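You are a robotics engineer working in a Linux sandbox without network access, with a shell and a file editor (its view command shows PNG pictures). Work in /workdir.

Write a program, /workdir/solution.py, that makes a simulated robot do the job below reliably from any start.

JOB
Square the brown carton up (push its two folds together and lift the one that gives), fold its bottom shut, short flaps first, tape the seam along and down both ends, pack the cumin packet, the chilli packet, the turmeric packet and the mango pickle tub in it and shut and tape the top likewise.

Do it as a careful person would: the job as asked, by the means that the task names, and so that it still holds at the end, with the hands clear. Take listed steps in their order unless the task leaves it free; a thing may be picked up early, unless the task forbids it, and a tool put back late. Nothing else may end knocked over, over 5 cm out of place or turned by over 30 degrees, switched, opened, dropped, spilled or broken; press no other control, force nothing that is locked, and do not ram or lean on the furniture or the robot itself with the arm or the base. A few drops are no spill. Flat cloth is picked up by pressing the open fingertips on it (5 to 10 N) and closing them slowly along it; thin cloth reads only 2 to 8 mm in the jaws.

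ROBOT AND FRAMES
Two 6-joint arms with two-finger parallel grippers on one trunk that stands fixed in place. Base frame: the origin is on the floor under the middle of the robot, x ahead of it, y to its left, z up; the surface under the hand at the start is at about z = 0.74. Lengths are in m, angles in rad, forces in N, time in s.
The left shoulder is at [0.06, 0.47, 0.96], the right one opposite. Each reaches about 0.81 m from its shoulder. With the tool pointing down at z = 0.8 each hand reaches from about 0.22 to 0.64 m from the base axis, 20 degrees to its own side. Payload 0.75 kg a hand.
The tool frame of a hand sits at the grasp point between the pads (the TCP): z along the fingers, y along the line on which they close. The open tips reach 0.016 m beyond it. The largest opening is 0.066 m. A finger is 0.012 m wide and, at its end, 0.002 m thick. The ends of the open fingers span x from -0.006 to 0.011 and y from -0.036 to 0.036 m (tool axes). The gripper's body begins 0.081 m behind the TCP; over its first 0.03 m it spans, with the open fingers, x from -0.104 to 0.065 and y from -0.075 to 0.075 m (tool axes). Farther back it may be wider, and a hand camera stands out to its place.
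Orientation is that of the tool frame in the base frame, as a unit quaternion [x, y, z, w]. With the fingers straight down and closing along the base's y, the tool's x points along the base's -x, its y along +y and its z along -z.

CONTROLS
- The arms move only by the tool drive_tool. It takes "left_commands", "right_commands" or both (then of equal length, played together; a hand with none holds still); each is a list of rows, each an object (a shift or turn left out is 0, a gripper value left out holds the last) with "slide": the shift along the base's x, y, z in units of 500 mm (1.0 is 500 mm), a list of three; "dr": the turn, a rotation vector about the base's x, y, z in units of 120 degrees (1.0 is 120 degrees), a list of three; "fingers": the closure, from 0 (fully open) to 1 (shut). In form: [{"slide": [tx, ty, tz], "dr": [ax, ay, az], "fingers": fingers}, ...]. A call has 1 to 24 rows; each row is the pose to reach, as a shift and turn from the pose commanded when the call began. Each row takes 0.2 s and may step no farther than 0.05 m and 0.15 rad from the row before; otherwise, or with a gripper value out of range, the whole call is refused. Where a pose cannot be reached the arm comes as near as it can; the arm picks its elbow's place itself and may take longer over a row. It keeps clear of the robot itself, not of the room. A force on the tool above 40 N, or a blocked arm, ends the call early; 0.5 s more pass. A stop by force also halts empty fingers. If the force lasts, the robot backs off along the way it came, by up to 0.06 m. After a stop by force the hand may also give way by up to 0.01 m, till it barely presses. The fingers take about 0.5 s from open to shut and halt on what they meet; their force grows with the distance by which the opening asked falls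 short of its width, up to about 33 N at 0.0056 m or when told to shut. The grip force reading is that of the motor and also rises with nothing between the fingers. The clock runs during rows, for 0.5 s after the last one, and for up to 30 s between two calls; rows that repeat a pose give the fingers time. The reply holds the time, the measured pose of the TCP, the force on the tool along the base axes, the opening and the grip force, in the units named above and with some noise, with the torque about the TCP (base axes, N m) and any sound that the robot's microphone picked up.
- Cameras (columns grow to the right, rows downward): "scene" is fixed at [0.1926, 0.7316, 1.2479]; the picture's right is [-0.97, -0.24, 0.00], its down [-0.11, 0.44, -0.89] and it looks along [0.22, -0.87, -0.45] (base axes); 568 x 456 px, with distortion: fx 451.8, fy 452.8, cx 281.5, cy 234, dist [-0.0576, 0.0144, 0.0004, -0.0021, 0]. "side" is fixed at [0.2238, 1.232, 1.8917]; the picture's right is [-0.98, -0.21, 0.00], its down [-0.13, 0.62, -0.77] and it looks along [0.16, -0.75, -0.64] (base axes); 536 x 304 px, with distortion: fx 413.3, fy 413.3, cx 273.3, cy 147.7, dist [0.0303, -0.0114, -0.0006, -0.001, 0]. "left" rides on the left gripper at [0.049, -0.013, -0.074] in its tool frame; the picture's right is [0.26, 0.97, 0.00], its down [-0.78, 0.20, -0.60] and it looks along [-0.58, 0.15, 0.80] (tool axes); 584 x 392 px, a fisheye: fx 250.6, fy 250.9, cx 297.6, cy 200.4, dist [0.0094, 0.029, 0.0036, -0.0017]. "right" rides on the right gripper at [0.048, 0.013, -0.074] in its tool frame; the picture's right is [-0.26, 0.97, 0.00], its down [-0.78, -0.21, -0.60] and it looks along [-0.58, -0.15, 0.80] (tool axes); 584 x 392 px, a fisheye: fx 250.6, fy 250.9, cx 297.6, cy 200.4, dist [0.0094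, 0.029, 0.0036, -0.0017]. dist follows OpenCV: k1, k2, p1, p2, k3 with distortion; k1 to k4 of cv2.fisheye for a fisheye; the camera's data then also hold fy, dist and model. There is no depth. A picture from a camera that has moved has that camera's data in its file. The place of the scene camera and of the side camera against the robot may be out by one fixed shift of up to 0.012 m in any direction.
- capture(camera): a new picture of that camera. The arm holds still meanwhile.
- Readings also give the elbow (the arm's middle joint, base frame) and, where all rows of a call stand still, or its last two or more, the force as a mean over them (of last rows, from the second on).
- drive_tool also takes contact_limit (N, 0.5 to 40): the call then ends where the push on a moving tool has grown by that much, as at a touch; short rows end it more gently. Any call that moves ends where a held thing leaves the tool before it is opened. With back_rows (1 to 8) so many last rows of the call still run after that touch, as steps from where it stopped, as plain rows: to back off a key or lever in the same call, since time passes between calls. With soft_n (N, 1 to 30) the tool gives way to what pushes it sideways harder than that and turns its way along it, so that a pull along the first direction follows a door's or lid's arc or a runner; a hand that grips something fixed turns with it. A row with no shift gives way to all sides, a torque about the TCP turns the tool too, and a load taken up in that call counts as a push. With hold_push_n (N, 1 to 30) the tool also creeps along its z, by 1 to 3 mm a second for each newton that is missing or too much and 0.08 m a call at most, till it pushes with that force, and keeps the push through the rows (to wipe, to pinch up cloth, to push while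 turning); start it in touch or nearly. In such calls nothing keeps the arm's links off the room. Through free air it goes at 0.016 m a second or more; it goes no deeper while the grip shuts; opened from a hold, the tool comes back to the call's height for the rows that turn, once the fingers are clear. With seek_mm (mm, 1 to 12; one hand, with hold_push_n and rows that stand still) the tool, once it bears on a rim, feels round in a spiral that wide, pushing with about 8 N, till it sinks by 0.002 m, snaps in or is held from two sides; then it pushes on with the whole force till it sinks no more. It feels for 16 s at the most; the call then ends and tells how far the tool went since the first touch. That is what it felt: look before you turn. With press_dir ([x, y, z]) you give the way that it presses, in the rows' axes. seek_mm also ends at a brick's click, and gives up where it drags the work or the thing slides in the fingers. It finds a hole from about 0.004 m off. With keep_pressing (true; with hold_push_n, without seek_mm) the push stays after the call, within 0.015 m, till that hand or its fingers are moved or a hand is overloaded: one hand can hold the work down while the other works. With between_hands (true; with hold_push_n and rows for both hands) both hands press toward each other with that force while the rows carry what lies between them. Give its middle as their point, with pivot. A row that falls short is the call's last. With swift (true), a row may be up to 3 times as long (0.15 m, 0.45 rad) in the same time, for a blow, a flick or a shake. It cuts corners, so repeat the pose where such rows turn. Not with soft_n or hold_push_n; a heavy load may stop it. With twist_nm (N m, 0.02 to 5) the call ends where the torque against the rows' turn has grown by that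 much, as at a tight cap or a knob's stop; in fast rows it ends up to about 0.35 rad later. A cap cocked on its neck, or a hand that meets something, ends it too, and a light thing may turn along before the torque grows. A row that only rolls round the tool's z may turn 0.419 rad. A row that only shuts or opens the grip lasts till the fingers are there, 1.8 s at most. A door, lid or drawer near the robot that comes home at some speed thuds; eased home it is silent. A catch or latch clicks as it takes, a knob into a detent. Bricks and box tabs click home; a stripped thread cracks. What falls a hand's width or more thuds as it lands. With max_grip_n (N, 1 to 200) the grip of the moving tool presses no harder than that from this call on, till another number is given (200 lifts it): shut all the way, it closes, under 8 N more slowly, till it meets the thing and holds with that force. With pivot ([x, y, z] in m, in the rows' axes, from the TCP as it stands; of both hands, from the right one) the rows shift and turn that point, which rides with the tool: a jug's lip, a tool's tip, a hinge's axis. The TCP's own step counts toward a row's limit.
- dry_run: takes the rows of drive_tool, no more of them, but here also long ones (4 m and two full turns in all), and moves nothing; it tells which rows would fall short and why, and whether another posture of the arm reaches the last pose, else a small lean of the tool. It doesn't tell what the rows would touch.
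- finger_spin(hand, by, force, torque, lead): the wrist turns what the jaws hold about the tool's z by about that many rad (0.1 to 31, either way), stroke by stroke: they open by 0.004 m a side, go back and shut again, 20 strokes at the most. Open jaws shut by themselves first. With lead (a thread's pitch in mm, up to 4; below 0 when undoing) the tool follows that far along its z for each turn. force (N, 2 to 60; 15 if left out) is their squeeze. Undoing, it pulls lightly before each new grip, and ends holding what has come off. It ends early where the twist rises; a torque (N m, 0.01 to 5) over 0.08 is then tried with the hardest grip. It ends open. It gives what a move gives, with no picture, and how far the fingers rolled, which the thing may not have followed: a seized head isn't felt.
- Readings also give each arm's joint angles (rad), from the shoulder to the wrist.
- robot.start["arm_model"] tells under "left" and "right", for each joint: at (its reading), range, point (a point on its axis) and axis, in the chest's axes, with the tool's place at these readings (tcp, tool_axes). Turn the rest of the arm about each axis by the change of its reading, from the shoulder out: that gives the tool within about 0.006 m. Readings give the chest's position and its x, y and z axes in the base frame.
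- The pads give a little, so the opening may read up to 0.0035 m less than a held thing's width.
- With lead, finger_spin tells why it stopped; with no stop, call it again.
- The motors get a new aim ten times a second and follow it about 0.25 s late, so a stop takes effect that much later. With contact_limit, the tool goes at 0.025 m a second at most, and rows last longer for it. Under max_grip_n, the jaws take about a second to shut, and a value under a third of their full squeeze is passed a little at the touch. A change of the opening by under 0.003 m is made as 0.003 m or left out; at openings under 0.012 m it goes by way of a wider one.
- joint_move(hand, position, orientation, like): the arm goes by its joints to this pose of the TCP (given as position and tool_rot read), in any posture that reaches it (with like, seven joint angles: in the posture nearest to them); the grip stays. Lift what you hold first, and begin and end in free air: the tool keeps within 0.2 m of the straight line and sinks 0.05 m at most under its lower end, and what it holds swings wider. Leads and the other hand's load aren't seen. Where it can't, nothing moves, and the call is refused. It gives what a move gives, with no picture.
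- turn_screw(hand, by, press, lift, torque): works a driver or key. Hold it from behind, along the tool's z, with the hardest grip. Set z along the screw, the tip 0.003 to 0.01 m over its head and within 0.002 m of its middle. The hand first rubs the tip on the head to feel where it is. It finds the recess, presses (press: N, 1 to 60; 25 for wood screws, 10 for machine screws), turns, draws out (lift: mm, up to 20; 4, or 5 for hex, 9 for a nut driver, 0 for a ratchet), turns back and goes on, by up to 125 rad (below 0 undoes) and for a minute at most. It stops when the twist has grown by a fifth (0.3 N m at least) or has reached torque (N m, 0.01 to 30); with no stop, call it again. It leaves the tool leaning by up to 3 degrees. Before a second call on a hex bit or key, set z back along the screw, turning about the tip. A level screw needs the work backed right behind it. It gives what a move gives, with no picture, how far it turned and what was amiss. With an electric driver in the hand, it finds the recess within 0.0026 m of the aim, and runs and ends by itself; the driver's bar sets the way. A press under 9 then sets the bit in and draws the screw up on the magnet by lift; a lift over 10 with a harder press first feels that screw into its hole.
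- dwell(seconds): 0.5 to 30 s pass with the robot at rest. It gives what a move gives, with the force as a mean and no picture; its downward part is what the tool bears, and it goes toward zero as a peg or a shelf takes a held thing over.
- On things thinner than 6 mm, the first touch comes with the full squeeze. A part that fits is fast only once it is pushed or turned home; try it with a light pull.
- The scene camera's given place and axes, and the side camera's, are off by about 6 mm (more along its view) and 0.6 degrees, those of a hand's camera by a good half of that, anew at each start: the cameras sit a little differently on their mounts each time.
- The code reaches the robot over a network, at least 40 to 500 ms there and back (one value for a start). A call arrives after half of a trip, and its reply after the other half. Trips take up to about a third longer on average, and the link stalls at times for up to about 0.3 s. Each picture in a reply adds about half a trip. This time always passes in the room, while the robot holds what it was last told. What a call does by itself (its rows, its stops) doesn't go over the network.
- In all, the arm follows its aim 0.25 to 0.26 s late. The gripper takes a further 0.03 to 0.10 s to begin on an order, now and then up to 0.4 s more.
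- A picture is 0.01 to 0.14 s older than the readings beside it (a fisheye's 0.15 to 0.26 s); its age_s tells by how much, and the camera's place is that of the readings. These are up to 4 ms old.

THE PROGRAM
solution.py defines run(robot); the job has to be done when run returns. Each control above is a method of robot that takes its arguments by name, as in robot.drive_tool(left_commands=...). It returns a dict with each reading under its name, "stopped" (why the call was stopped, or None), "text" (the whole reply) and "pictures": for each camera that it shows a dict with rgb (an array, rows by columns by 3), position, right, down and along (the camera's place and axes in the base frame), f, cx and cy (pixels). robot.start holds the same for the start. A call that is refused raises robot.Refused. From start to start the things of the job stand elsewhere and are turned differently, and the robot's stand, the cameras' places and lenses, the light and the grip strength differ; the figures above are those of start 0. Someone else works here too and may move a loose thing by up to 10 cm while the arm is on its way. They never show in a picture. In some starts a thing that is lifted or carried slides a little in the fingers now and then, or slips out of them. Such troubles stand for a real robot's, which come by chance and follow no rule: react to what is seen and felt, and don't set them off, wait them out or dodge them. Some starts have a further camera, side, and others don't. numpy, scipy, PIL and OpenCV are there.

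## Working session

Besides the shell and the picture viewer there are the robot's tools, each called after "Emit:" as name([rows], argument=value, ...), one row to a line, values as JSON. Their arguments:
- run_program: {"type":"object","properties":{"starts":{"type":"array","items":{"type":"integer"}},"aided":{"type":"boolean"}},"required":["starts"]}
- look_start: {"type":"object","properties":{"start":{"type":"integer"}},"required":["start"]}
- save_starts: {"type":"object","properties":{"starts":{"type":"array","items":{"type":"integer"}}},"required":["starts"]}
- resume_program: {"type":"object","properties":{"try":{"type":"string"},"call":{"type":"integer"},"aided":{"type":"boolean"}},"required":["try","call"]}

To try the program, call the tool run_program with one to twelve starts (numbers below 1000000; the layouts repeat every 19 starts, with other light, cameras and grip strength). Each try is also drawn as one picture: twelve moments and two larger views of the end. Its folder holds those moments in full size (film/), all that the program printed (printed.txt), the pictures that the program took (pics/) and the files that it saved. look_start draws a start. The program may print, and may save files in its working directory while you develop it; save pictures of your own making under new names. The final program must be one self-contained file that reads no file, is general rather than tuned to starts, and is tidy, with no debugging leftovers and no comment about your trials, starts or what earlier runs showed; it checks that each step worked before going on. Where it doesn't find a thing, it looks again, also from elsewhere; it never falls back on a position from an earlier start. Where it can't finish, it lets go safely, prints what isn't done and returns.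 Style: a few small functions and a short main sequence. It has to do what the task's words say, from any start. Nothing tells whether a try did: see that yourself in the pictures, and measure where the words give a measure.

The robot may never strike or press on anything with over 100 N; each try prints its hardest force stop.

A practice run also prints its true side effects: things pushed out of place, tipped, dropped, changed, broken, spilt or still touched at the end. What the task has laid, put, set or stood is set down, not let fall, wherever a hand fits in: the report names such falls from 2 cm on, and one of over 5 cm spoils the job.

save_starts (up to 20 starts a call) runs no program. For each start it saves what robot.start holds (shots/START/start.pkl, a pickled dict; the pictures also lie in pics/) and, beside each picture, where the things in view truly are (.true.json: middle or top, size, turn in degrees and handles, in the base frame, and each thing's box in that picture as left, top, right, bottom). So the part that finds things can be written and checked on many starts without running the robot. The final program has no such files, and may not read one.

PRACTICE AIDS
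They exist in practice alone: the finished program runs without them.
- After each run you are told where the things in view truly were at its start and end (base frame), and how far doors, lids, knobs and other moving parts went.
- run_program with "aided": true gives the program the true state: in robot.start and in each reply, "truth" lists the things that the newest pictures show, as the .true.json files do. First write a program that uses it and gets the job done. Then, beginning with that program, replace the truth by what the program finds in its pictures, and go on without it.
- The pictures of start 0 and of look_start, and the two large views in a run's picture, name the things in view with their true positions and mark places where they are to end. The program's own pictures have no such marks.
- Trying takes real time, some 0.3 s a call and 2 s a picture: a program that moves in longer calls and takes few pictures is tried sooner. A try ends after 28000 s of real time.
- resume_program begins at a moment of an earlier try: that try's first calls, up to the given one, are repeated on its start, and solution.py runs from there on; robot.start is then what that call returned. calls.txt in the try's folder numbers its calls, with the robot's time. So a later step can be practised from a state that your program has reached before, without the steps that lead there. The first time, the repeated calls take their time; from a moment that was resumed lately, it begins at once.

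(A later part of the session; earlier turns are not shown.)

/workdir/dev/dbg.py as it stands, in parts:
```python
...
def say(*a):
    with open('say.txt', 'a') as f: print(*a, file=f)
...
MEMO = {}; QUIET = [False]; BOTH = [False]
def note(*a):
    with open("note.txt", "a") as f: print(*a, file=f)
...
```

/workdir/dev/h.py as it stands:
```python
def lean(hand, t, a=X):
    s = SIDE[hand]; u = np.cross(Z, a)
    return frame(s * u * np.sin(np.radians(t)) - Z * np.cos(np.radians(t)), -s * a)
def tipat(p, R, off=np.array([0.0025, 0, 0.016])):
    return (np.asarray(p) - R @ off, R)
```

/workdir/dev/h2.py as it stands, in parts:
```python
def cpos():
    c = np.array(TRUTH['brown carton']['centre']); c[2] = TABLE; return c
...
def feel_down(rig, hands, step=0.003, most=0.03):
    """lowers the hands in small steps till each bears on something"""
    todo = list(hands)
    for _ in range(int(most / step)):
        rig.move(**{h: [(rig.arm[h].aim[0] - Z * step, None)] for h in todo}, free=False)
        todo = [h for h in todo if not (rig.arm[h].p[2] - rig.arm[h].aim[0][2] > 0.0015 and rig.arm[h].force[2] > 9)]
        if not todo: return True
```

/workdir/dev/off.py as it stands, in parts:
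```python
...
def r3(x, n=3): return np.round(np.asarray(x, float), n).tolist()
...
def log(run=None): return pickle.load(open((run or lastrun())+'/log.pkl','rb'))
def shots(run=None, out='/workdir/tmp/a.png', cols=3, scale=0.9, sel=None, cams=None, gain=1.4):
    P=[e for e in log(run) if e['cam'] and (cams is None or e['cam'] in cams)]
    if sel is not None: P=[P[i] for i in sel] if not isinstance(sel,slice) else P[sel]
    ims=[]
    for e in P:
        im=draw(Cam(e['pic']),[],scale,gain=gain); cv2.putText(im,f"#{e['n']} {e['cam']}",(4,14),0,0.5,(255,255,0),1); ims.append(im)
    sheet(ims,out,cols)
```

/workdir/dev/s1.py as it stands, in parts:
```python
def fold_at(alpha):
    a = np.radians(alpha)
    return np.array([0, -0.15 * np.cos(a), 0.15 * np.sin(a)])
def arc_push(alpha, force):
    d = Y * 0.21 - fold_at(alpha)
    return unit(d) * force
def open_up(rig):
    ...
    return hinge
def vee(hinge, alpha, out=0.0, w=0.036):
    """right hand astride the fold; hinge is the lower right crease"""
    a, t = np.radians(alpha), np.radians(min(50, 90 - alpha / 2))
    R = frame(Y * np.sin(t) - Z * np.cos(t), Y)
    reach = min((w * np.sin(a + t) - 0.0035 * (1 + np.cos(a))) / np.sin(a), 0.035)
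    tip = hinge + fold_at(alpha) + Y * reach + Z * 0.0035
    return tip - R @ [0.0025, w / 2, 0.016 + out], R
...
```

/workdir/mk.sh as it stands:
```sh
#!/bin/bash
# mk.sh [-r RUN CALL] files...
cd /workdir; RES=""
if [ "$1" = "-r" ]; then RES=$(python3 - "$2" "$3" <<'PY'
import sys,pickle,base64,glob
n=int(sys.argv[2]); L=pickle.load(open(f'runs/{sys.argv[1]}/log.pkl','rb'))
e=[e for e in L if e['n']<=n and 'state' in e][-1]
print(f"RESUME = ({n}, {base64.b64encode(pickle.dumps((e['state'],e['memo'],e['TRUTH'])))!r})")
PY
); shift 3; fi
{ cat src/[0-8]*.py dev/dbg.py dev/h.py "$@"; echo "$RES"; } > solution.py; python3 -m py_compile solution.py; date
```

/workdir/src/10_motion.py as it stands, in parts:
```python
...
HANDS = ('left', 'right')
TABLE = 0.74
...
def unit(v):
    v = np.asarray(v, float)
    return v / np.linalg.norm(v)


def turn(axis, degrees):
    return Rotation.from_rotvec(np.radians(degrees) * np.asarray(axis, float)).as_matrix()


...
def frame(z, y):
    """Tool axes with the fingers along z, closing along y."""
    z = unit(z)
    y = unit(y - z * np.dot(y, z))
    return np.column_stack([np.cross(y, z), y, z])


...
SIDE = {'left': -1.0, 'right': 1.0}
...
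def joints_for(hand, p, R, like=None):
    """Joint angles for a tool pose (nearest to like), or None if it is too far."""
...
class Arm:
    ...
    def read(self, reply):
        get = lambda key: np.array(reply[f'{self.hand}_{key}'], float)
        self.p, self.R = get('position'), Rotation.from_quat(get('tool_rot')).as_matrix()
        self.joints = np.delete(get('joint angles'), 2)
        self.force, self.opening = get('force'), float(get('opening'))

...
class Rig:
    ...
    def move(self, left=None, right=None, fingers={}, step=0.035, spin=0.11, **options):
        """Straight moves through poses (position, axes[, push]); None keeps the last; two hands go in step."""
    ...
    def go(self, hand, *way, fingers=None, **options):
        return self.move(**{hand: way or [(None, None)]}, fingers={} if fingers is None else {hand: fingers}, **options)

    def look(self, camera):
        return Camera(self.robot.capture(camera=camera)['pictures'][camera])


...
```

```bash
cd /workdir; python3 - <<'EOF'
s=open('dev/s1.py').read()
s=s[:s.index('def vee(')]+'''
def square(rig):
    hinge = open_up(rig); l, r = rig.arm['left'], rig.arm['right']; R0 = r.aim[1]
    rig.move([(None, None, -Y * 4)], [(hinge + fold_at(al), None, arc_push(al, 7)) for al in (60, 70, 80, 88)], free=False, step=0.014)
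    rig.move([(None, None)], [(hinge + fold_at(90), None, Y * 4 - Z * 11)], free=False, step=0.014)
    B = hinge + R0 @ [-0.005, 0, 0.016]; MEMO['B'] = B; say('B', r3(B), r3(cpos() + [0, -0.105, 0.0035]))
    Rl = frame(-Y * np.sin(np.radians(36)) - Z * np.cos(np.radians(36)), Y)
    top = lambda al, dz: tipat(np.array([B[0], B[1] + 0.075, TABLE + 0.007 + dz]) + fold_at(al), Rl)
    rig.go('left', (l.aim[0] + Y * 0.02 + Z * 0.015, None), (l.aim[0] + Y * 0.05 + Z * 0.17, None), top(94, 0.03), top(94, 0.012))
    feel_down(rig, ['left'])
    dz = l.p[2] - top(90, 0)[0][2]
    rig.move([(*top(al, dz), -Z * 8) for al in (100, 104)], [(hinge + fold_at(al), None, Y * 3 - Z * 3) for al in (96, 100)], free=False, step=0.012)
    rig.go('right', (r.p + [0, -0.02, 0.015], None), (r.p + [0, -0.1, 0.05], None), free=False)
    BOTH[0] = False
    rig.go('left', *[(*top(al, dz), -Z * 8) for al in (112, 120, 128, 136)], free=False, step=0.012)
    rig.robot.dwell(seconds=3)
    rig.go('left', *[(*top(al, dz + up), -Z * f) for al, up, f in ((125, 0, 4), (112, 0, 3), (100, 0.002, 0), (94, 0.008, 0), (94, 0.04, 0))], free=False, step=0.016)
    note('rest', TRUTH['left wall']['now'], r3(cpos()))
def clamp_pose(hand, mid, half, roll, yaw=0):
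    s = SIDE[hand]; Q = turn(Z, yaw)
    R = Q @ turn(Y, roll) @ frame(s * Y, s * Z)
    return tipat(mid - Q @ Y * s * half, R)
def stand_up(rig):
    l, r = rig.arm['left'], rig.arm['right']
    al = TRUTH['left wall']['now']; yaw = TRUTH['brown carton']['yaw'] + 90
    mid = cpos() + Z * 0.09 - Y * 0.087 / np.tan(np.radians(al))
    P = lambda mid, half, roll, yaw=0, f=0: [[(*clamp_pose(h, mid, half, roll, yaw), turn(Z, yaw) @ Y * SIDE[h] * f)] for h in HANDS]
    BOTH[0] = True
    rig.move(*P(mid + Z * 0.12, 0.15, 0, yaw), fingers={'left': 0, 'right': 0})
    rig.move(*P(mid, 0.135, 0, yaw))
    rig.move(*P(mid, 0.106, 0, yaw, 8), free=False, step=0.008)
    high = mid + Z * 0.085
    rig.move(*P(mid + Z * 0.03, 0.106, 0, yaw, 8), free=False, step=0.015)
    rig.move(*P(high, 0.106, 25, 0, 8), free=False, step=0.015)
    rig.move(*P(high, 0.106, 90, 0, 8), free=False, step=0.015)
    low = np.array([0.35, high[1] - 0.03, TABLE + 0.1255])
    rig.move(*P(low + Z * 0.012, 0.106, 90, 0, 8), free=False, step=0.015)
    rig.move(*P(low - Z * 0.002, 0.106, 90, 0, 8), free=False, step=0.005)
    rig.move(*P(low, 0.15, 90, 0, 0), free=False, step=0.01)
'''
open('dev/s1.py','w').write(s)
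EOF
cat > dev/e11.py <<'EOF'
def trial(rig):
    square(rig)
    stand_up(rig)
    rig.look('scene')
EOF
cat > tmp/k.py <<'EOF'
exec(open('/workdir/dev/off.py').read()); exec(open('/workdir/dev/h.py').read())
def clamp_pose(hand, mid, half, roll, yaw=0):
    s = SIDE[hand]; Q = turn(Z, yaw)
    R = Q @ turn(Y, roll) @ frame(s * Y, s * Z)
    return tipat(mid - Q @ Y * s * half, R)
for cy in (0.03,0.19):
  for h in HANDS:
    q=None
    for roll,z in ((0,0.95),(0,0.83),(45,0.915),(90,0.865),(180,0.83)):
        p,R=clamp_pose(h,np.array([0.34,cy,z]),0.106,roll); q=joints_for(h,p,R,q); print(cy,h,roll,r3(R[:,0],1),r3(q,2))
print(sorted(round([t for t in json.load(open(f'/workdir/shots/{s}/pics/000_scene.true.json'))['things'] if 'gun' in t['name']][0]['centre'][1],3) for s in range(19)) if 0 else '')
EOF
python3 tmp/k.py; ls shots/0/pics; head -c 400 shots/0/pics/*scene.true.json
```

```text
0.03 left 0 [-1.0, 0.0, 0.0] [0.4, 0.38, 2.28, 1.93, 1.39, -1.12]
0.03 left 0 [-1.0, 0.0, 0.0] [0.4, 0.8, 2.17, 1.96, 1.51, -1.42]
0.03 left 45 [-0.7, 0.0, 0.7] [0.4, 0.51, 2.27, 1.94, 1.43, -0.44]
0.03 left 90 [-0.0, 0.0, 1.0] [0.4, 0.68, 2.23, 1.96, 1.48, 0.21]
0.03 left 180 [1.0, 0.0, 0.0] [0.4, 0.8, 2.19, 1.97, 1.51, 1.71]
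0.03 right 0 [-1.0, 0.0, 0.0] [0.56, 0.43, 2.17, 2.07, 1.29, -1.1]
0.03 right 0 [-1.0, 0.0, 0.0] [0.56, 0.82, 2.07, 2.12, 1.44, -1.36]
0.03 right 45 [-0.7, 0.0, 0.7] [0.56, 0.55, 2.16, 2.09, 1.34, -0.41]
0.03 right 90 [-0.0, 0.0, 1.0] [0.57, 0.71, 2.12, 2.12, 1.41, 0.26]
0.03 right 180 [1.0, 0.0, 0.0] [0.57, 0.82, 2.09, 2.13, 1.44, 1.77]
0.19 left 0 [-1.0, 0.0, 0.0] [-0.15, 0.35, 2.36, 1.44, 1.63, -1.14]
0.19 left 0 [-1.0, 0.0, 0.0] [-0.15, 0.79, 2.25, 1.42, 1.59, -1.47]
0.19 left 45 [-0.7, 0.0, 0.7] [-0.15, 0.48, 2.34, 1.43, 1.62, -0.47]
0.19 left 90 [-0.0, 0.0, 1.0] [-0.15, 0.67, 2.3, 1.43, 1.6, 0.17]
0.19 left 180 [1.0, 0.0, 0.0] [-0.15, 0.79, 2.27, 1.42, 1.58, 1.66]
0.19 right 0 [-1.0, 0.0, 0.0] [0.88, 0.65, 1.71, 2.27, 1.0, -1.0]
0.19 right 0 [-1.0, 0.0, 0.0] [0.88, 0.96, 1.62, 2.36, 1.15, -1.18]
0.19 right 45 [-0.7, 0.0, 0.7] [0.88, 0.74, 1.7, 2.31, 1.05, -0.29]
0.19 right 90 [-0.0, 0.0, 1.0] [0.88, 0.87, 1.66, 2.35, 1.11, 0.42]
0.19 right 180 [1.0, 0.0, 0.0] [0.88, 0.95, 1.63, 2.37, 1.15, 1.95]

000_left.json
000_left.png
000_left.true.json
000_right.json
000_right.png
000_right.true.json
000_scene.json
000_scene.png
000_scene.true.json
000_side.json
000_side.png
000_side.true.json
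{"time_s": 0.0, "things": [{"name": "brown carton", "centre": [0.335, 0.06, 0.742], "size": [0.21, 0.101, 0.004], "yaw": -80.0, "tilt": 0, "foot_top_z": [0.74, 0.743], "box": [255, 345, 318, 352]}, {"name": "cumin packet", "centre": [0.507, 0.164, 0.758], "size": [0.048, 0.085, 0.036], "yaw": 101.0, "tilt": 0, "foot_top_z": [0.74, 0.776], "box": [148, 304, 206, 341]}, {"name": "brown carton inside
```

```bash
cd /workdir; sed -i 's/R = Q @ turn(Y, roll) @ frame/R = Q @ turn(Y, roll - 60) @ frame/' dev/s1.py; ./mk.sh dev/h2.py dev/s1.py dev/e11.py
```

```text
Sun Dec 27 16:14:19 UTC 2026
```

Emit:
run_program(starts=[1,4], aided=true)

```text
start 1: the program ran to its end; ended at 77 s after 45 calls; force stops 0; side effects: parcel gun is still touched; picture: runs/022_start1/film.png
truly, at the start (base frame, m): brown carton middle [0.385, 0.07, 0.742], turned -90.0 degrees; cumin packet middle [0.585, 0.12, 0.758], turned -87.0 degrees; brown carton inside top [0.34, 0.07, 0.818], turned -90.0 degrees; chilli packet middle [0.585, 0.037, 0.758], turned -89.0 degrees; turmeric packet middle [0.585, -0.047, 0.758], turned -93.0 degrees; mango pickle tub middle [0.578, -0.144, 0.774], turned -76.0 degrees; brown carton back bottom flap middle [0.296, -0.08, 0.751], turned to 0.0 degrees (shut 90.0, open 0.0); brown carton back wall middle [0.385, -0.08, 0.751], turned to 178.0 degrees (shut 90.0, open 0.0); brown carton right bottom flap middle [0.3, -0.11, 0.744], turned to -0.0 degrees (shut 90.0, open 0.0); brown carton right wall middle [0.385, -0.11, 0.744], turned to 2.0 degrees (shut 90.0, open 0.0); brown carton back top flap middle [0.474, -0.08, 0.751], turned to 0.0 degrees (shut 90.0, open 0.0); blue tape gun middle [0.419, -0.267, 0.769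], turned 0.0 degrees; brown carton front bottom flap middle [0.296, 0.07, 0.742], turned to 0.0 degrees (shut 90.0, open 0.0); brown carton left bottom flap middle [0.3, 0.1, 0.748], turned to 0.0 degrees (shut 90.0, open 0.0); brown carton left wall middle [0.385, 0.1, 0.748], turned to 2.0 degrees (shut 90.0, open 0.0); brown carton front top flap middle [0.474, 0.07, 0.742], turned to 0.0 degrees (shut 90.0, open 0.0)
truly, at the end (base frame, m): brown carton middle [0.257, 0.054, 0.866], turned -93.0 degrees; cumin packet middle [0.585, 0.12, 0.758], turned -87.0 degrees; brown carton inside top [0.333, 0.049, 0.911], turned -93.0 degrees; chilli packet middle [0.585, 0.037, 0.758], turned -89.0 degrees; turmeric packet middle [0.585, -0.047, 0.758], turned -93.0 degrees; mango pickle tub middle [0.578, -0.144, 0.774], turned -76.0 degrees; brown carton left wall middle [0.34, 0.162, 0.866], turned to 94.2 degrees (shut 90.0, open 0.0); brown carton right wall middle [0.327, -0.052, 0.866], turned to 94.2 degrees (shut 90.0, open 0.0); brown carton right top flap middle [0.327, -0.052, 0.782], turned to -0.0 degrees (shut 90.0, open 0.0); brown carton left top flap middle [0.34, 0.162, 0.782], turned to 0.0 degrees (shut 90.0, open 0.0); brown carton left bottom flap middle [0.34, 0.162, 0.951], turned to 0.0 degrees (shut 90.0, open 0.0); brown carton right bottom flap middle [0.327, -0.051, 0.951], turned to 1.3 degrees (shut 90.0, open 0.0); brown carton back wall middle [0.41, 0.056, 0.866], turned to 85.8 degrees (shut 90.0, open 0.0); brown carton back top flap middle [0.41, 0.056, 0.778], turned to 0.0 degrees (shut 90.0, open 0.0); brown carton back bottom flap middle [0.41, 0.056, 0.955], turned to 0.0 degrees (shut 90.0, open 0.0); brown carton front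 top flap middle [0.257, 0.054, 0.778], turned to 0.6 degrees (shut 90.0, open 0.0)
truly, parts that move: brown carton back bottom flap turns from 90 (shut) to 0 (open) degrees: 0 at the start, 0 to 0 on the way, 0 at the end; brown carton back wall turns from 90 (shut) to 0 (open) degrees: 178 at the start, 45 to 178 on the way, 85.8 at the end; brown carton right bottom flap turns from 90 (shut) to 0 (open) degrees: -0 at the start, -0 to 4.2 on the way, 1.3 at the end; brown carton right wall turns from 90 (shut) to 0 (open) degrees: 2 at the start, 2 to 135 on the way, 94.2 at the end; brown carton back top flap turns from 90 (shut) to 0 (open) degrees: 0 at the start, 0 to 1.3 on the way, 0 at the end; brown carton front bottom flap turns from 90 (shut) to 0 (open) degrees: 0 at the start, 0 to 0.1 on the way, 0.1 at the end; brown carton left bottom flap turns from 90 (shut) to 0 (open) degrees: 0 at the start, 0 to 0 on the way, 0 at the end; brown carton left wall turns from 90 (shut) to 0 (open) degrees: 2 at the start, 2 to 135 on the way, 94.2 at the end

start 4: the program ran to its end; ended at 77 s after 50 calls; force stops 0; side effects: none; picture: runs/022_start4/film.png
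truly, at the start (base frame, m): brown carton middle [0.324, 0.039, 0.742], turned -80.0 degrees; cumin packet middle [0.566, 0.149, 0.758], turned -139.0 degrees; brown carton inside top [0.28, 0.032, 0.818], turned -80.0 degrees; chilli packet middle [0.566, 0.027, 0.758], turned -84.0 degrees; turmeric packet middle [0.535, -0.048, 0.758], turned -87.0 degrees; mango pickle tub middle [0.61, -0.126, 0.774], turned 177.0 degrees; brown carton back wall middle [0.349, -0.108, 0.751], turned to 178.0 degrees (shut 90.0, open 0.0); brown carton back bottom flap middle [0.261, -0.123, 0.751], turned to 0.0 degrees (shut 90.0, open 0.0); brown carton back top flap middle [0.437, -0.093, 0.751], turned to 0.0 degrees (shut 90.0, open 0.0); brown carton front bottom flap middle [0.236, 0.024, 0.742], turned to 0.0 degrees (shut 90.0, open 0.0); brown carton left wall middle [0.319, 0.069, 0.748], turned to 2.0 degrees (shut 90.0, open 0.0); brown carton left bottom flap middle [0.235, 0.055, 0.748], turned to 0.0 degrees (shut 90.0, open 0.0); brown carton front top flap middle [0.411, 0.054, 0.742], turned to 0.0 degrees (shut 90.0, open 0.0); blue tape gun middle [0.453, -0.262, 0.769], turned -3.0 degrees; brown carton left top flap middle [0.402, 0.083, 0.748], turned to 0.0 degrees (shut 90.0, open 0.0)
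truly, at the end (base frame, m): brown carton middle [0.261, 0.087, 0.866], turned -97.0 degrees; cumin packet middle [0.566, 0.149, 0.758], turned -139.0 degrees; brown carton inside top [0.337, 0.077, 0.911], turned -97.0 degrees; chilli packet middle [0.566, 0.027, 0.758], turned -84.0 degrees; turmeric packet middle [0.535, -0.048, 0.758], turned -87.0 degrees; mango pickle tub middle [0.61, -0.126, 0.774], turned 177.0 degrees; brown carton left wall middle [0.352, 0.192, 0.866], turned to 96.7 degrees (shut 90.0, open 0.0); brown carton right wall middle [0.325, -0.02, 0.866], turned to 96.7 degrees (shut 90.0, open 0.0); brown carton right top flap middle [0.324, -0.02, 0.782], turned to -0.0 degrees (shut 90.0, open 0.0); brown carton left top flap middle [0.352, 0.192, 0.782], turned to 0.0 degrees (shut 90.0, open 0.0); brown carton left bottom flap middle [0.352, 0.192, 0.951], turned to 0.0 degrees (shut 90.0, open 0.0); brown carton right bottom flap middle [0.324, -0.019, 0.951], turned to 1.4 degrees (shut 90.0, open 0.0); brown carton back wall middle [0.415, 0.085, 0.866], turned to 83.3 degrees (shut 90.0, open 0.0); brown carton back top flap middle [0.415, 0.085, 0.778], turned to -0.4 degrees (shut 90.0, open 0.0); brown carton back bottom flap middle [0.415, 0.085, 0.955], turned to 0.0 degrees (shut 90.0, open 0.0); brown carton front top flap middle [0.262, 0.087, 0.778], turned to 1.5 degrees (shut 90.0, open 0.0)
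truly, parts that move: brown carton back wall turns from 90 (shut) to 0 (open) degrees: 178 at the start, 45 to 178 on the way, 83.3 at the end; brown carton back bottom flap turns from 90 (shut) to 0 (open) degrees: 0 at the start, 0 to 0 on the way, 0 at the end; brown carton back top flap turns from 90 (shut) to 0 (open) degrees: 0 at the start, -0.4 to 0.1 on the way, -0.4 at the end; brown carton front bottom flap turns from 90 (shut) to 0 (open) degrees: 0 at the start, 0 to 0.2 on the way, 0.2 at the end; brown carton left wall turns from 90 (shut) to 0 (open) degrees: 2 at the start, 2 to 135 on the way, 96.7 at the end; brown carton left bottom flap turns from 90 (shut) to 0 (open) degrees: 0 at the start, 0 to 0 on the way, 0 at the end; brown carton front top flap turns from 90 (shut) to 0 (open) degrees: 0 at the start, 0 to 1.5 on the way, 1.5 at the end; brown carton left top flap turns from 90 (shut) to 0 (open) degrees: 0 at the start, 0 to 0 on the way, 0 at the end
```

```bash
cd /workdir; for r in runs/022*; do echo $r; cat $r/note.txt; done; tail -n +7 runs/022_start1/say.txt | sed -E 's/([LR]) \[[^]]*\]/\1/g' | cut -c1-200
```

```text
runs/022_start1
rest 88.3 [0.339, 0.087, 0.74]
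runs/022_start4
rest 88.7 [0.34, 0.112, 0.74]
#24 38s L e[7,4,3] 1d F[-4,5,7] o0 R e[0,4,6] 1d F[-2,-6,14] o0 C [0.339, 0.093, 0.743] -90 1 lw=93.7 
B [0.347, -0.008, 0.746] [0.339, -0.012, 0.743]
#25 41s L e[-1,2,2] 0d F[2,-1,4] o0 R e[-0,5,6] 1d F[-2,-4,14] o0 C [0.339, 0.093, 0.742] -90 0 lw=93.2 
#26 42s L e[-2,2,-3] 0d F[-3,5,3] o0 R e[-0,6,6] 1d F[-2,-4,14] o0 C [0.339, 0.093, 0.742] -90 0 lw=93.3 
#27 43s L e[-2,1,-3] 0d F[-2,3,3] o0 R e[-0,6,6] 1d F[-1,-4,14] o0 C [0.339, 0.093, 0.742] -90 0 lw=93.3 
#28 44s L e[-1,-0,-1] 0d F[-2,2,5] o0 R e[-0,6,6] 1d F[-0,-4,15] o0 C [0.339, 0.093, 0.742] -90 0 lw=93.3 
#29 45s L e[-1,-1,3] 0d F[-3,4,8] o0 R e[-0,6,6] 1d F[-1,-4,15] o0 C [0.339, 0.093, 0.742] -90 0 lw=93.4 
#30 46s L e[0,-2,5] 1d F[-1,2,11] o0 R e[0,6,6] 1d F[-1,-6,14] o0 C [0.339, 0.093, 0.742] -90 0 lw=93.3 
#31 48s L e[-0,-2,0] 0d F[5,-4,5] o0 R e[-7,2,-3] 1d F[-7,-8,1] o0 C [0.339, 0.093, 0.742] -90 0 lw=103.7 
#32 49s L e[-0,-1,0] 0d F[5,-5,5] o0 R e[-1,-1,1] 0d F[7,8,-1] o0 C [0.339, 0.093, 0.742] -90 0 lw=104.1 
#33 52s L e[0,-7,2] 1d F[2,-4,15] o0 C [0.339, 0.089, 0.742] -90 0 lw=135.0 
#35 59s L e[1,-2,0] 0d F[3,-2,-5] o0 C [0.339, 0.087, 0.742] -90 0 lw=88.3 
#36 62s L e[0,-2,-2] 0d F[-5,-1,5] o66 R e[0,-2,-1] 0d F[2,1,4] o66 C [0.339, 0.087, 0.742] -90 0 lw=88.3 
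#37 64s L e[-1,2,3] 0d F[-3,2,5] o66 R e[1,2,2] 0d F[-4,-5,6] o66 C [0.339, 0.087, 0.742] -90 0 lw=88.3 
#38 65s L e[6,7,-2] 1d F[-6,18,8] o66 R e[5,-5,2] 1d F[-8,-23,13] o65 C [0.35, 0.085, 0.742] -90 0 lw=90.4 
#39 66s L e[4,5,-4] 1d F[3,13,-10] o66 R e[4,-6,-8] 1d F[5,-8,-12] o66 C [0.348, 0.084, 0.765] -90 2 lw=92.5 
#40 68s L e[5,6,-1] 1d F[7,14,-8] o66 R e[2,-6,-5] 0d F[4,-10,-10] o66 C [0.311, 0.082, 0.824] -90 25 lw=95.2 
#41 71s L e[4,7,-5] 1d F[-6,18,2] o66 R e[4,-7,0] 1d F[-5,-18,4] o66 C [0.249, 0.081, 0.893] -92 90 lw=95.1 rbf=4.2 
#42 73s L e[13,11,0] 3d F[-3,20,9] o66 R e[0,0,13] 2d F[-2,-9,12] o66 C [0.262, 0.058, 0.866] -95 90 lw=96.9 
#43 74s L e[13,9,5] 3d F[-3,19,14] o65 R e[4,-3,15] 2d F[-8,-20,18] o64 C [0.264, 0.055, 0.866] -95 90 lw=97.2 
#44 76s L e[-1,-0,-2] 0d F[4,-2,-9] o66 R e[-3,0,0] 1d F[6,5,-8] o66 C [0.257, 0.054, 0.866] -93 90 lw=94.2 
```

```bash
cd /workdir; cat >> dev/s1.py <<'EOF'
def flap_pose(hand, hinge, inward, angle, radius, t, off=0.0):
    a = np.radians(angle)
    along, normal = Z * np.cos(a) + inward * np.sin(a), Z * np.sin(a) - inward * np.cos(a)
    R = frame(inward * np.sin(np.radians(t)) - Z * np.cos(np.radians(t)), np.cross(Z, inward))
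    C = np.array([[-0.005, 0, 0.016], [0.010, 0, 0.016]]) @ R.T
    return hinge + along * radius + normal * (0.0035 + off) - C[np.argmin(C @ normal)], R
def flaps(): return {k.replace(' flap', ''): round(v['now']) for k, v in TRUTH.items() if 'flap' in k and abs(v['now']) > 2}
EOF
cat > dev/e12.py <<'EOF'
def trial(rig):
    BOTH[0] = True
    rig.move([(rig.arm['left'].p + [0, 0.02, 0.13], None)], [(rig.arm['right'].p + [0, -0.02, 0.13], None)], fingers={'left': 1, 'right': 1})
    W = {h: np.array(TRUTH[h + ' wall']['centre']) for h in HANDS}
    u = unit(W['left'] - W['right'])
    def P(angle, t, off=0, radius=0.05):
        return [flap_pose(h, W[h] * [1, 1, 0] + Z * 0.912 + u * SIDE[h] * 0.002, u * SIDE[h], angle, radius, t, off) for h in HANDS]
    def go(L, **k):
        Q = [P(*a) for a in L]; return rig.move([q[0] for q in Q], [q[1] for q in Q], **k)
    go([(0, 45, 0.025)])
    up = lambda: go([(70, 35, 0), (50, 40, 0), (30, 45, 0.005), (10, 45, 0.02)], free=False, step=0.015)
    down = lambda: go([(0, 45, 0.005), (20, 45, 0), (40, 42, 0), (60, 38, 0), (75, 35, 0), (90, 30, 0)], free=False, step=0.012)
    down(); a = flaps(); up(); note('quick', a, flaps())
    down(); rig.robot.dwell(seconds=6); a = flaps(); up(); note('6 s', a, flaps())
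    rig.robot.dwell(seconds=6); note('left 6 s', flaps())
    down(); rig.robot.dwell(seconds=20); a = flaps(); up(); note('20 s', a, flaps())
    down(); go([(105, 24, 0), (120, 20, 0), (135, 18, 0), (150, 15, 0)], free=False, step=0.008); a = flaps()
    go([(110, 24, 0), (90, 30, 0)], free=False, step=0.015); up(); note('over', a, flaps())
    rig.look('scene')
EOF
./mk.sh -r 022_start4 50 dev/h2.py dev/s1.py dev/e12.py
```

```text
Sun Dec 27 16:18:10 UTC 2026
```

Emit:
resume_program(try="022_start4", call=50, aided=true)

```text
start 4: the program ran to its end; ended at 145 s after 16 calls; force stops 0; side effects: none; picture: runs/023_start4/film.png
truly, at the start (base frame, m): brown carton middle [0.324, 0.039, 0.742], turned -80.0 degrees; cumin packet middle [0.566, 0.149, 0.758], turned -139.0 degrees; brown carton inside top [0.28, 0.032, 0.818], turned -80.0 degrees; chilli packet middle [0.566, 0.027, 0.758], turned -84.0 degrees; turmeric packet middle [0.535, -0.048, 0.758], turned -87.0 degrees; mango pickle tub middle [0.61, -0.126, 0.774], turned 177.0 degrees; brown carton back wall middle [0.349, -0.108, 0.751], turned to 178.0 degrees (shut 90.0, open 0.0); brown carton back bottom flap middle [0.261, -0.123, 0.751], turned to 0.0 degrees (shut 90.0, open 0.0); brown carton back top flap middle [0.437, -0.093, 0.751], turned to 0.0 degrees (shut 90.0, open 0.0); brown carton front bottom flap middle [0.236, 0.024, 0.742], turned to 0.0 degrees (shut 90.0, open 0.0); brown carton left wall middle [0.319, 0.069, 0.748], turned to 2.0 degrees (shut 90.0, open 0.0); brown carton left bottom flap middle [0.235, 0.055, 0.748], turned to 0.0 degrees (shut 90.0, open 0.0); brown carton front top flap middle [0.411, 0.054, 0.742], turned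 to 0.0 degrees (shut 90.0, open 0.0); blue tape gun middle [0.453, -0.262, 0.769], turned -3.0 degrees; brown carton left top flap middle [0.402, 0.083, 0.748], turned to 0.0 degrees (shut 90.0, open 0.0)
truly, at the end (base frame, m): brown carton middle [0.257, 0.117, 0.866], turned -104.0 degrees; cumin packet middle [0.566, 0.149, 0.758], turned -139.0 degrees; brown carton inside top [0.332, 0.099, 0.911], turned -104.0 degrees; chilli packet middle [0.566, 0.027, 0.758], turned -84.0 degrees; turmeric packet middle [0.535, -0.048, 0.758], turned -87.0 degrees; mango pickle tub middle [0.61, -0.126, 0.774], turned 177.0 degrees; brown carton left bottom flap middle [0.347, 0.166, 0.926], turned to 69.7 degrees (shut 90.0, open 0.0); brown carton right bottom flap middle [0.314, 0.023, 0.936], turned to 54.3 degrees (shut 90.0, open 0.0); brown carton left wall middle [0.357, 0.201, 0.866], turned to 88.3 degrees (shut 90.0, open 0.0); brown carton right wall middle [0.306, -0.007, 0.866], turned to 88.3 degrees (shut 90.0, open 0.0); brown carton front bottom flap middle [0.256, 0.117, 0.955], turned to -1.5 degrees (shut 90.0, open 0.0); brown carton back bottom flap middle [0.406, 0.077, 0.955], turned to -0.6 degrees (shut 90.0, open 0.0); brown carton back wall middle [0.406, 0.077, 0.866], turned to 91.7 degrees (shut 90.0, open 0.0); brown carton right top flap middle [0.306, -0.007, 0.782], turned to -0.0 degrees (shut 90.0, open 0.0); brown carton left top flap middle [0.357, 0.201, 0.782], turned to 0.0 degrees (shut 90.0, open 0.0); brown carton back top flap middle [0.406, 0.077, 0.778], turned to -0.0 degrees (shut 90.0, open 0.0)
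truly, parts that move: brown carton back wall turns from 90 (shut) to 0 (open) degrees: 178 at the start, 45 to 178 on the way, 91.7 at the end; brown carton back bottom flap turns from 90 (shut) to 0 (open) degrees: 0 at the start, -1.5 to 0.2 on the way, -0.6 at the end; brown carton back top flap turns from 90 (shut) to 0 (open) degrees: 0 at the start, -0.4 to 1.4 on the way, -0 at the end; brown carton front bottom flap turns from 90 (shut) to 0 (open) degrees: 0 at the start, -3.4 to 0.2 on the way, -1.5 at the end; brown carton left wall turns from 90 (shut) to 0 (open) degrees: 2 at the start, 2 to 135 on the way, 88.3 at the end; brown carton left bottom flap turns from 90 (shut) to 0 (open) degrees: 0 at the start, 0 to 132.7 on the way, 69.7 at the end; brown carton front top flap turns from 90 (shut) to 0 (open) degrees: 0 at the start, 0 to 3.4 on the way, 3.4 at the end; brown carton left top flap turns from 90 (shut) to 0 (open) degrees: 0 at the start, 0 to 0 on the way, 0 at the end
```

```bash
cd /workdir; for r in runs/023*; do echo $r; cat $r/note.txt; sed -E 's/([LR]) \[[^]]*\]/\1/g' $r/say.txt | cut -c1-200; done;  python3 -c "exec(open('dev/off.py').read()); shots(cols=1,scale=1.4)"
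```

```text
runs/023_start4
quick {'left bottom': 82, 'right bottom': 81} {'left bottom': 41, 'right bottom': 40}
6 s {'left bottom': 82, 'right bottom': 83} {'left bottom': 48, 'right bottom': 48}
left 6 s {'left bottom': 48, 'right bottom': 48}
20 s {'left bottom': 83, 'right bottom': 83} {'left bottom': 48, 'right bottom': 48}
over {'left bottom': 133, 'right bottom': 100, 'front top': 3, 'front bottom': -3} {'left bottom': 70, 'right bottom': 54, 'front top': 3}
#51 79s L e[-1,-1,3] 1d F[1,-2,-7] o0 R e[-0,1,-0] 0d F[6,5,-6] o0 C [0.261, 0.087, 0.866] -97 90 lw=96.7 
#52 84s L e[-2,1,-1] 1d F[9,-2,-0] o0 R e[1,-1,1] 0d F[8,8,-2] o0 C [0.261, 0.087, 0.866] -97 90 lw=96.7 
#53 87s L e[7,2,2] 1d F[-6,9,4] o0 R e[9,-4,5] 1d F[-5,-12,1] o0 C [0.261, 0.107, 0.866] -102 90 lbf=81.8 lw=92.5 rbf=80.8 
#54 90s L e[0,-1,-1] 0d F[8,-5,-2] o0 R e[-0,-0,1] 0d F[6,9,-1] o0 C [0.257, 0.109, 0.866] -102 90 lbf=40.6 lw=92.5 rbf=40.1 
#55 93s L e[5,2,1] 1d F[-5,7,2] o0 R e[5,-1,3] 1d F[-6,-13,2] o0 C [0.26, 0.109, 0.866] -103 90 lbf=82.1 lw=90.9 rbf=82.9 
#57 102s L e[-1,-1,-1] 0d F[7,-6,-2] o0 R e[0,0,-0] 0d F[6,10,-1] o0 C [0.257, 0.109, 0.866] -103 90 lbf=47.5 lw=90.0 rbf=48.0 
#59 112s L e[5,1,1] 1d F[-5,7,2] o0 R e[4,-1,4] 0d F[-5,-13,1] o0 C [0.258, 0.109, 0.866] -103 90 lbf=82.5 lw=89.8 rbf=82.9 
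#61 135s L e[-0,-0,-1] 0d F[9,-4,-1] o0 R e[0,1,-0] 0d F[7,9,-1] o0 C [0.256, 0.11, 0.866] -103 90 lbf=48.3 lw=89.2 rbf=48.5 
#62 138s L e[5,1,2] 1d F[-6,8,1] o0 R e[4,-2,4] 0d F[-7,-13,3] o0 C [0.257, 0.11, 0.866] -103 90 lbf=81.7 lw=89.2 rbf=82.7 
#63 140s L e[-1,-3,1] 1d F[2,-2,6] o0 R e[9,8,35] 5d F[-1,-4,22] o0 C [0.257, 0.112, 0.866] -102 90 fbf=-3.4 ftf=3.4 lbf=132.7 lw=87.4 rbf=100.4 
#64 142s L e[1,-1,1] 0d F[7,-7,-1] o0 R e[-0,1,2] 1d F[6,13,0] o0 C [0.257, 0.117, 0.866] -104 90 lbf=83.4 lw=88.3 rbf=84.0 
#65 144s L e[-1,-0,-1] 0d F[8,-4,-1] o0 R e[-0,0,-1] 0d F[7,9,-2] o0 C [0.257, 0.117, 0.866] -104 90 lbf=69.7 lw=88.3 rbf=54.3 
```

```bash
cd /workdir; cat dev/e6.py; cat dev/e7.py; cat dev/reach.py
```

```text
def gunframe(gx, gz):
    gx = unit(gx); gz = unit(gz); return np.column_stack([gx, np.cross(gz, gx), gz])
PHI = 25
IN_GUN = frame([np.sin(np.radians(PHI)), 0, -np.cos(np.radians(PHI))], Y)
GRIP = np.array([-0.055, -0.017, -0.004]); ROLLER = np.array([0.141, -0.051, 0.0])
def at_roller(p, G):
    return (np.asarray(p) + G @ (GRIP - ROLLER), G @ IN_GUN)
def gunline():
    t = TRUTH['blue tape gun']; say('   gun', t['centre'], t['yaw'], t['tilt'], t['size'], t['handles'], [k for k in TRUTH if 'tape' in k])
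def trial(rig):
    t = TRUTH['blue tape gun']; G = turn(Z, t['yaw']); g = np.array(t['centre'])
    p, R = g + G @ GRIP, G @ IN_GUN
    rig.move([([0.33, 0.25, 1.0], lean('left', 60))], [(p + Z * 0.15, R), (p + Z * 0.05, R)], fingers={'right': 0.25})
    rig.go('right', (p, R), step=0.015); rig.look('right')
    rig.go('right', fingers=1, free=False); rig.look('right'); gunline()
    rig.go('right', (p + Z * 0.03, R), step=0.01); gunline()
    rig.go('right', (p + Z * 0.2, R)); rig.look('right'); gunline()
    V = gunframe(-Z, -Y)
    rig.go('right', at_roller([0.40, -0.05, 0.88], V)); rig.go('right'); gunline()
    rig.look('right'); rig.look('scene')
    rig.go('left', ([0.40, 0.08, 0.93], frame([0, -1, -0.3], X))); rig.look('left')
    rig.go('left', ([0.40, 0.02, 0.87], frame([0, -1, -0.65], X))); rig.look('left')
    rig.go('left', ([0.45, 0.06, 0.87], frame([0, -1, -0.65], X))); rig.look('left')
def gunframe(gx, gz):
    gx = unit(gx); gz = unit(gz); return np.column_stack([gx, np.cross(gz, gx), gz])
ROLLER = np.array([0.141, -0.051, 0.0])
def gunline():
    t = TRUTH['blue tape gun']; say('   gun', t['centre'], t['yaw'], t['tilt'], t['handles'], {k: v for k, v in TRUTH.items() if 'tape' in k and k != 'blue tape gun'})
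def trial(rig):
    a = rig.arm['right']
    t = TRUTH['blue tape gun']; c, h = np.array(t['centre']), np.array(t['handles'][0])
    G = turn(X, 10) @ gunframe(-Z, -Y)
    rol = c + G @ ROLLER
    off = G.T @ (a.p - rol); IN = G.T @ a.R
    at = lambda p, th: (np.asarray(p) + (GG := turn(Y, th) @ gunframe(-Z, -Y)) @ off, GG @ IN)
    z0 = 0.7525 + 0.0115; y = -0.05
    rig.move([([0.38, 0.07, 0.83], frame([0, -1, -1.2], X))], [at([0.38, y, z0 + 0.02], 36)]); gunline()
    rig.go('right', at([0.38, y, z0 - 0.03], 36), free=False, step=0.005); rig.robot.dwell(seconds=2)
    gunline(); rig.look('left')
    rig.go('right', at([0.31, y, z0 - 0.03], 36), free=False, step=0.005); gunline(); rig.look('left')
    rig.go('right', at([0.31, y, z0 + 0.02], 0), free=False, step=0.01); gunline(); rig.look('left')
    rig.go('right', at([0.33, y, z0 - 0.03], 0), free=False, step=0.005)
    rig.go('right', at([0.42, y, z0 - 0.03], 0), free=False, step=0.005); gunline(); rig.look('left')
    rig.go('right', at([0.47, y, z0 + 0.02], -70), free=False, step=0.01)
    rig.go('right', at([0.47, y, z0 - 0.03], -70), free=False, step=0.005); gunline(); rig.robot.dwell(seconds=2)
    rig.go('right', at([0.40, y, z0 - 0.03], -70), free=False, step=0.005); gunline(); rig.look('left')
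    rig.go('right', at([0.40, y, z0 + 0.05], -70), free=False, step=0.01); gunline(); rig.look('left')
exec(open('/workdir/dev/off.py').read())
def gunframe(gx, gz):
    gx = unit(gx); gz = unit(gz); return np.column_stack([gx, np.cross(gz, gx), gz])
GRIP = np.array([-0.055, -0.017, -0.004]); ROLLER = np.array([0.141, -0.051, 0.0])
def path(c, psi, top, PHI, l0, l1):
    IN = frame([np.sin(np.radians(PHI)), 0, -np.cos(np.radians(PHI))], Y)
    s = turn(Z, psi) @ X; gz = np.cross(s, Z); c = np.array([c[0], c[1], top])
    at = lambda u, z, lean: ((c + s * u + Z * z) + (G := turn(-gz, lean) @ gunframe(-Z, gz)) @ (GRIP - ROLLER), G @ IN)
    K = [(0.117, -0.05, l0), (0.117, 0.012, l0), (0.05, 0.012, -10), (-0.105, 0.012, l1), (-0.117, -0.05, l1), (-0.13, -0.06, l1 + 25)]
    return [at(*(np.array(a) + (np.array(b) - a) * t)) for a, b in zip(K, K[1:]) for t in np.linspace(0, 1, 8)]
def check(hand, P):
    out = []
    q0 = joints_for(hand, *P[0])
    if q0 is None: return 'unreach'
    alt = q0.copy(); alt[3] = wrap(q0[3] + np.pi); alt[4] = -q0[4]; alt[5] = wrap(q0[5] + np.pi)
    for q in (q0, alt):
        Q = []
        for p, R in P:
            q = joints_for(hand, p, R, q)
            if q is None: return 'unreach2'
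            Q.append(q)
        Q = np.array(Q); reach = max(np.linalg.norm(p - HAND * R[:, 2] - shoulder(hand)) for p, R in P)
        out.append(f"m{min(joint_margin(q) for q in Q):.2f} q4 {Q[:,3].min():.1f}..{Q[:,3].max():.1f} q5 {Q[:,4].min():.2f}..{Q[:,4].max():.2f} q6 {Q[:,5].min():.1f}..{Q[:,5].max():.1f}")
    return f'r{reach:.2f} ' + ' | '.join(out)
if __name__ == '__main__':
  for cy in (0.0, 0.08):
    for psi in (0, -20, -40, -60):
        for top in (0.848, 0.92):
            for l0 in (0,25):
                print(cy, psi, top, l0, check('right', path((0.34, cy), psi, top, 35, l0, -60)))
```

View /workdir/tmp/a.png

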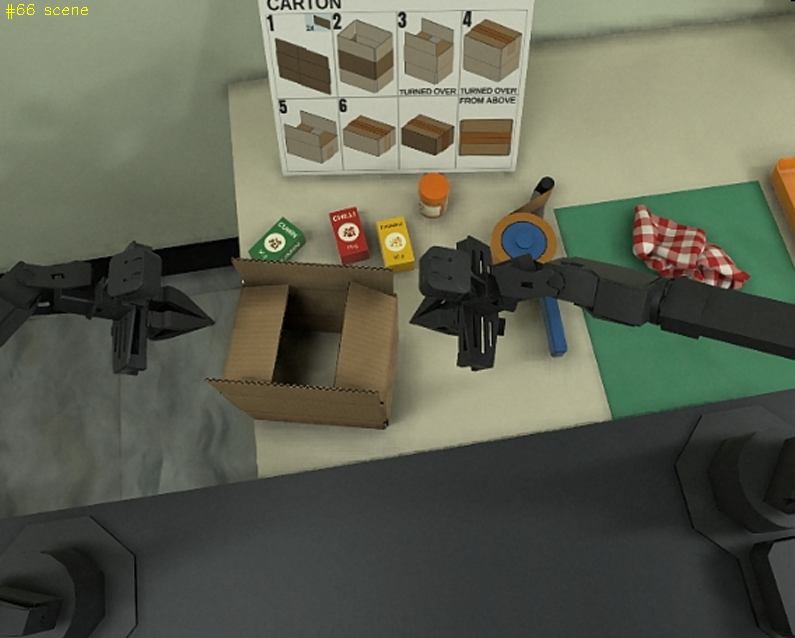

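```bash
cd /workdir; cat >> dev/s1.py <<'EOF'
def box():
    t = TRUTH['inside top'] if 'inside top' in TRUTH else TRUTH['inside']
    return np.array(t['centre']) * [1, 1, 0], t['yaw']
def swing(rig, goal):
    c, yaw = box(); by = -(yaw + 180); by = (by + 180) % 360 - 180
    pose = lambda c, a, z: (c + turn(Z, a) @ Y * 0.0765 + Z * z, turn(Z, a) @ frame(-Z, Y))
    rig.move([(rig.arm['left'].p * [1, 1, 0] + Z * 1.05, None), pose(c, -by, 1.03)], [([0.33, -0.25, 1.02], frame(-Z, Y))], fingers={'left': 0.3})
    rig.go('left', pose(c, -by, 0.975), step=0.015)
    rig.go('left', fingers=1, free=False)
    rig.go('left', *[pose(c + (goal - c) * t, -by * (1 - t), 0.977) for t in np.linspace(0.1, 1, 10)], free=False, step=0.015, spin=0.08)
    rig.go('left', fingers=0.3, free=False)
    rig.go('left', pose(goal, 0, 1.03))
def long_flaps(rig, rim, hold=3):
    c, yaw = box(); u = turn(Z, (yaw + 90) % 180 - 90) @ Y
    def go(L, **k):
        Q = [[flap_pose(h, c + Z * rim - u * SIDE[h] * 0.075, u * SIDE[h], a, 0.046, 47, off) for h in HANDS] for a, off in L]
        return rig.move([q[0] for q in Q], [q[1] for q in Q], **k)
    rig.move([(flap_pose('left', c + Z * 1.0 + u * 0.075, -u, 0, 0.046, 47, 0.04))], [(flap_pose('right', c + Z * 1.0 - u * 0.075, u, 0, 0.046, 47, 0.04))], fingers={'left': 1, 'right': 1})
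    go([(0, 0.02)])
    for L in ([(0, 0.003), (15, 0)], [(30, 0), (45, 0)], [(60, 0), (75, 0), (92, -0.002)]):
        if go(L, free=False, step=0.01): break
    rig.robot.dwell(seconds=hold); a = flaps()
    go([(70, 0), (50, 0.005), (30, 0.02)], free=False, step=0.015); note('long', a, flaps())
EOF
cat > dev/e12.py <<'EOF'
def trial(rig):
    say(list(TRUTH))
    swing(rig, np.array([0.335, -0.02, 0])); say(box())
    BOTH[0] = True
    long_flaps(rig, 0.916)
    rig.look('scene')
EOF
./mk.sh -r 023_start4 66 dev/h2.py dev/s1.py dev/e12.py; grep -c . runs/023_start4/calls.txt; tail -3 runs/023_start4/calls.txt | cut -c1-150
```

```text
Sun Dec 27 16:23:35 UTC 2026
66
64 141.8 s drive_tool
65 144.3 s drive_tool
66 144.5 s capture
```

Emit:
resume_program(try="023_start4", call=66, aided=true)

```text
start 4: the program ran to its end; ended at 145 s after 0 calls; force stops 0; side effects: none; picture: runs/024_start4/film.png
truly, at the start (base frame, m): brown carton middle [0.324, 0.039, 0.742], turned -80.0 degrees; cumin packet middle [0.566, 0.149, 0.758], turned -139.0 degrees; brown carton inside top [0.28, 0.032, 0.818], turned -80.0 degrees; chilli packet middle [0.566, 0.027, 0.758], turned -84.0 degrees; turmeric packet middle [0.535, -0.048, 0.758], turned -87.0 degrees; mango pickle tub middle [0.61, -0.126, 0.774], turned 177.0 degrees; brown carton back wall middle [0.349, -0.108, 0.751], turned to 178.0 degrees (shut 90.0, open 0.0); brown carton back bottom flap middle [0.261, -0.123, 0.751], turned to 0.0 degrees (shut 90.0, open 0.0); brown carton back top flap middle [0.437, -0.093, 0.751], turned to 0.0 degrees (shut 90.0, open 0.0); brown carton front bottom flap middle [0.236, 0.024, 0.742], turned to 0.0 degrees (shut 90.0, open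 0.0); brown carton left wall middle [0.319, 0.069, 0.748], turned to 2.0 degrees (shut 90.0, open 0.0); brown carton left bottom flap middle [0.235, 0.055, 0.748], turned to 0.0 degrees (shut 90.0, open 0.0); brown carton front top flap middle [0.411, 0.054, 0.742], turned to 0.0 degrees (shut 90.0, open 0.0); blue tape gun middle [0.453, -0.262, 0.769], turned -3.0 degrees; brown carton left top flap middle [0.402, 0.083, 0.748], turned to 0.0 degrees (shut 90.0, open 0.0)
truly, at the end (base frame, m): brown carton middle [0.257, 0.117, 0.866], turned -104.0 degrees; cumin packet middle [0.566, 0.149, 0.758], turned -139.0 degrees; brown carton inside top [0.332, 0.099, 0.911], turned -104.0 degrees; chilli packet middle [0.566, 0.027, 0.758], turned -84.0 degrees; turmeric packet middle [0.535, -0.048, 0.758], turned -87.0 degrees; mango pickle tub middle [0.61, -0.126, 0.774], turned 177.0 degrees; brown carton left bottom flap middle [0.347, 0.166, 0.926], turned to 69.7 degrees (shut 90.0, open 0.0); brown carton right bottom flap middle [0.314, 0.023, 0.936], turned to 54.3 degrees (shut 90.0, open 0.0); brown carton left wall middle [0.357, 0.201, 0.866], turned to 88.3 degrees (shut 90.0, open 0.0); brown carton right wall middle [0.306, -0.007, 0.866], turned to 88.3 degrees (shut 90.0, open 0.0); brown carton front bottom flap middle [0.256, 0.117, 0.955], turned to -1.5 degrees (shut 90.0, open 0.0); brown carton back bottom flap middle [0.406, 0.077, 0.955], turned to -0.6 degrees (shut 90.0, open 0.0); brown carton back wall middle [0.406, 0.077, 0.866], turned to 91.7 degrees (shut 90.0, open 0.0); brown carton right top flap middle [0.306, -0.007, 0.782], turned to -0.0 degrees (shut 90.0, open 0.0); brown carton left top flap middle [0.357, 0.201, 0.782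], turned to 0.0 degrees (shut 90.0, open 0.0); brown carton back top flap middle [0.406, 0.077, 0.778], turned to -0.0 degrees (shut 90.0, open 0.0)
truly, parts that move: brown carton back wall turns from 90 (shut) to 0 (open) degrees: 178 at the start, 83.3 to 178 on the way, 91.7 at the end; brown carton back bottom flap turns from 90 (shut) to 0 (open) degrees: 0 at the start, -1.5 to 0.2 on the way, -0.6 at the end; brown carton back top flap turns from 90 (shut) to 0 (open) degrees: 0 at the start, -0.4 to 1.4 on the way, -0 at the end; brown carton front bottom flap turns from 90 (shut) to 0 (open) degrees: 0 at the start, -3.4 to 0.2 on the way, -1.5 at the end; brown carton left wall turns from 90 (shut) to 0 (open) degrees: 2 at the start, 2 to 96.7 on the way, 88.3 at the end; brown carton left bottom flap turns from 90 (shut) to 0 (open) degrees: 0 at the start, 0 to 132.7 on the way, 69.7 at the end; brown carton front top flap turns from 90 (shut) to 0 (open) degrees: 0 at the start, 0 to 3.4 on the way, 3.4 at the end; brown carton left top flap turns from 90 (shut) to 0 (open) degrees: 0 at the start, 0 to 0 on the way, 0 at the end
^^^^^^^^^^^^^^^^^^^^^^^^^^^
  File "solution.py", line 446, in swing
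    c, yaw = box(); by = -(yaw + 180); by = (by + 180) % 360 - 180
             ~~~^^
  File "solution.py", line 444, in box
    return np.array(t['centre']) * [1, 1, 0], t['yaw']
                    ~^^^^^^^^^^
KeyError: 'centre'
```

```bash
cd /workdir; cat > l.sh <<'EOF'
#!/bin/bash
# l.sh [run] [n] : compact log
cd /workdir; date; for r in $(ls -d runs/${1:-$(ls runs | tail -1 | cut -c1-3)}*); do echo $r; cat $r/note.txt 2>/dev/null; [ "${2:-40}" != 0 ] && tail -n ${2:-40} $r/say.txt | sed -E 's/([LR]) \[[^]]*\]/\1/g; s/; the commanded pose is now the measured one//' | cut -c1-220; done; true
EOF
chmod +x l.sh; ./l.sh
```

```text
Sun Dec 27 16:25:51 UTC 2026
runs/024_start4
['brown carton', 'cumin packet', 'inside', 'chilli packet', 'turmeric packet', 'mango pickle tub', 'left bottom flap', 'right bottom flap', 'left wall', 'right wall', 'front bottom flap', 'back bottom flap', 'back wall',
Traceback (most recent call last):
  File "solution.py", line 327, in run
    try: trial(rig)
         ~~~~~^^^^^
  File "solution.py", line 467, in trial
    swing(rig, np.array([0.335, -0.02, 0])); say(box())
    ~~~~~^^^^^^^^^^^^^^^^^^^^^^^^^^^^^^^^^^
  File "solution.py", line 446, in swing
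    c, yaw = box(); by = -(yaw + 180); by = (by + 180) % 360 - 180
             ~~~^^
  File "solution.py", line 444, in box
    return np.array(t['centre']) * [1, 1, 0], t['yaw']
                    ~^^^^^^^^^^
KeyError: 'centre'
```

```bash
cd /workdir; sed -i "s/    t = TRUTH\['inside top'\] if.*/    t = TRUTH['inside']/; s/return np.array(t\['centre'\]) \* \[1, 1, 0\], t\['yaw'\]/return np.array(t['top']) * [1, 1, 0], t['yaw']/" dev/s1.py; python3 -c "
exec(open('dev/off.py').read()); print(log('runs/023_start4')[-2]['TRUTH']['inside'])"; sed -i 's/    say(list(TRUTH))//' dev/e12.py; ./mk.sh -r 023_start4 66 dev/h2.py dev/s1.py dev/e12.py
```

```text
{'name': 'brown carton inside', 'top': [0.332, 0.099, 0.911], 'size': [0.198, 0.138], 'yaw': -104.0, 'n': 65}
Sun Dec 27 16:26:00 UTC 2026
```

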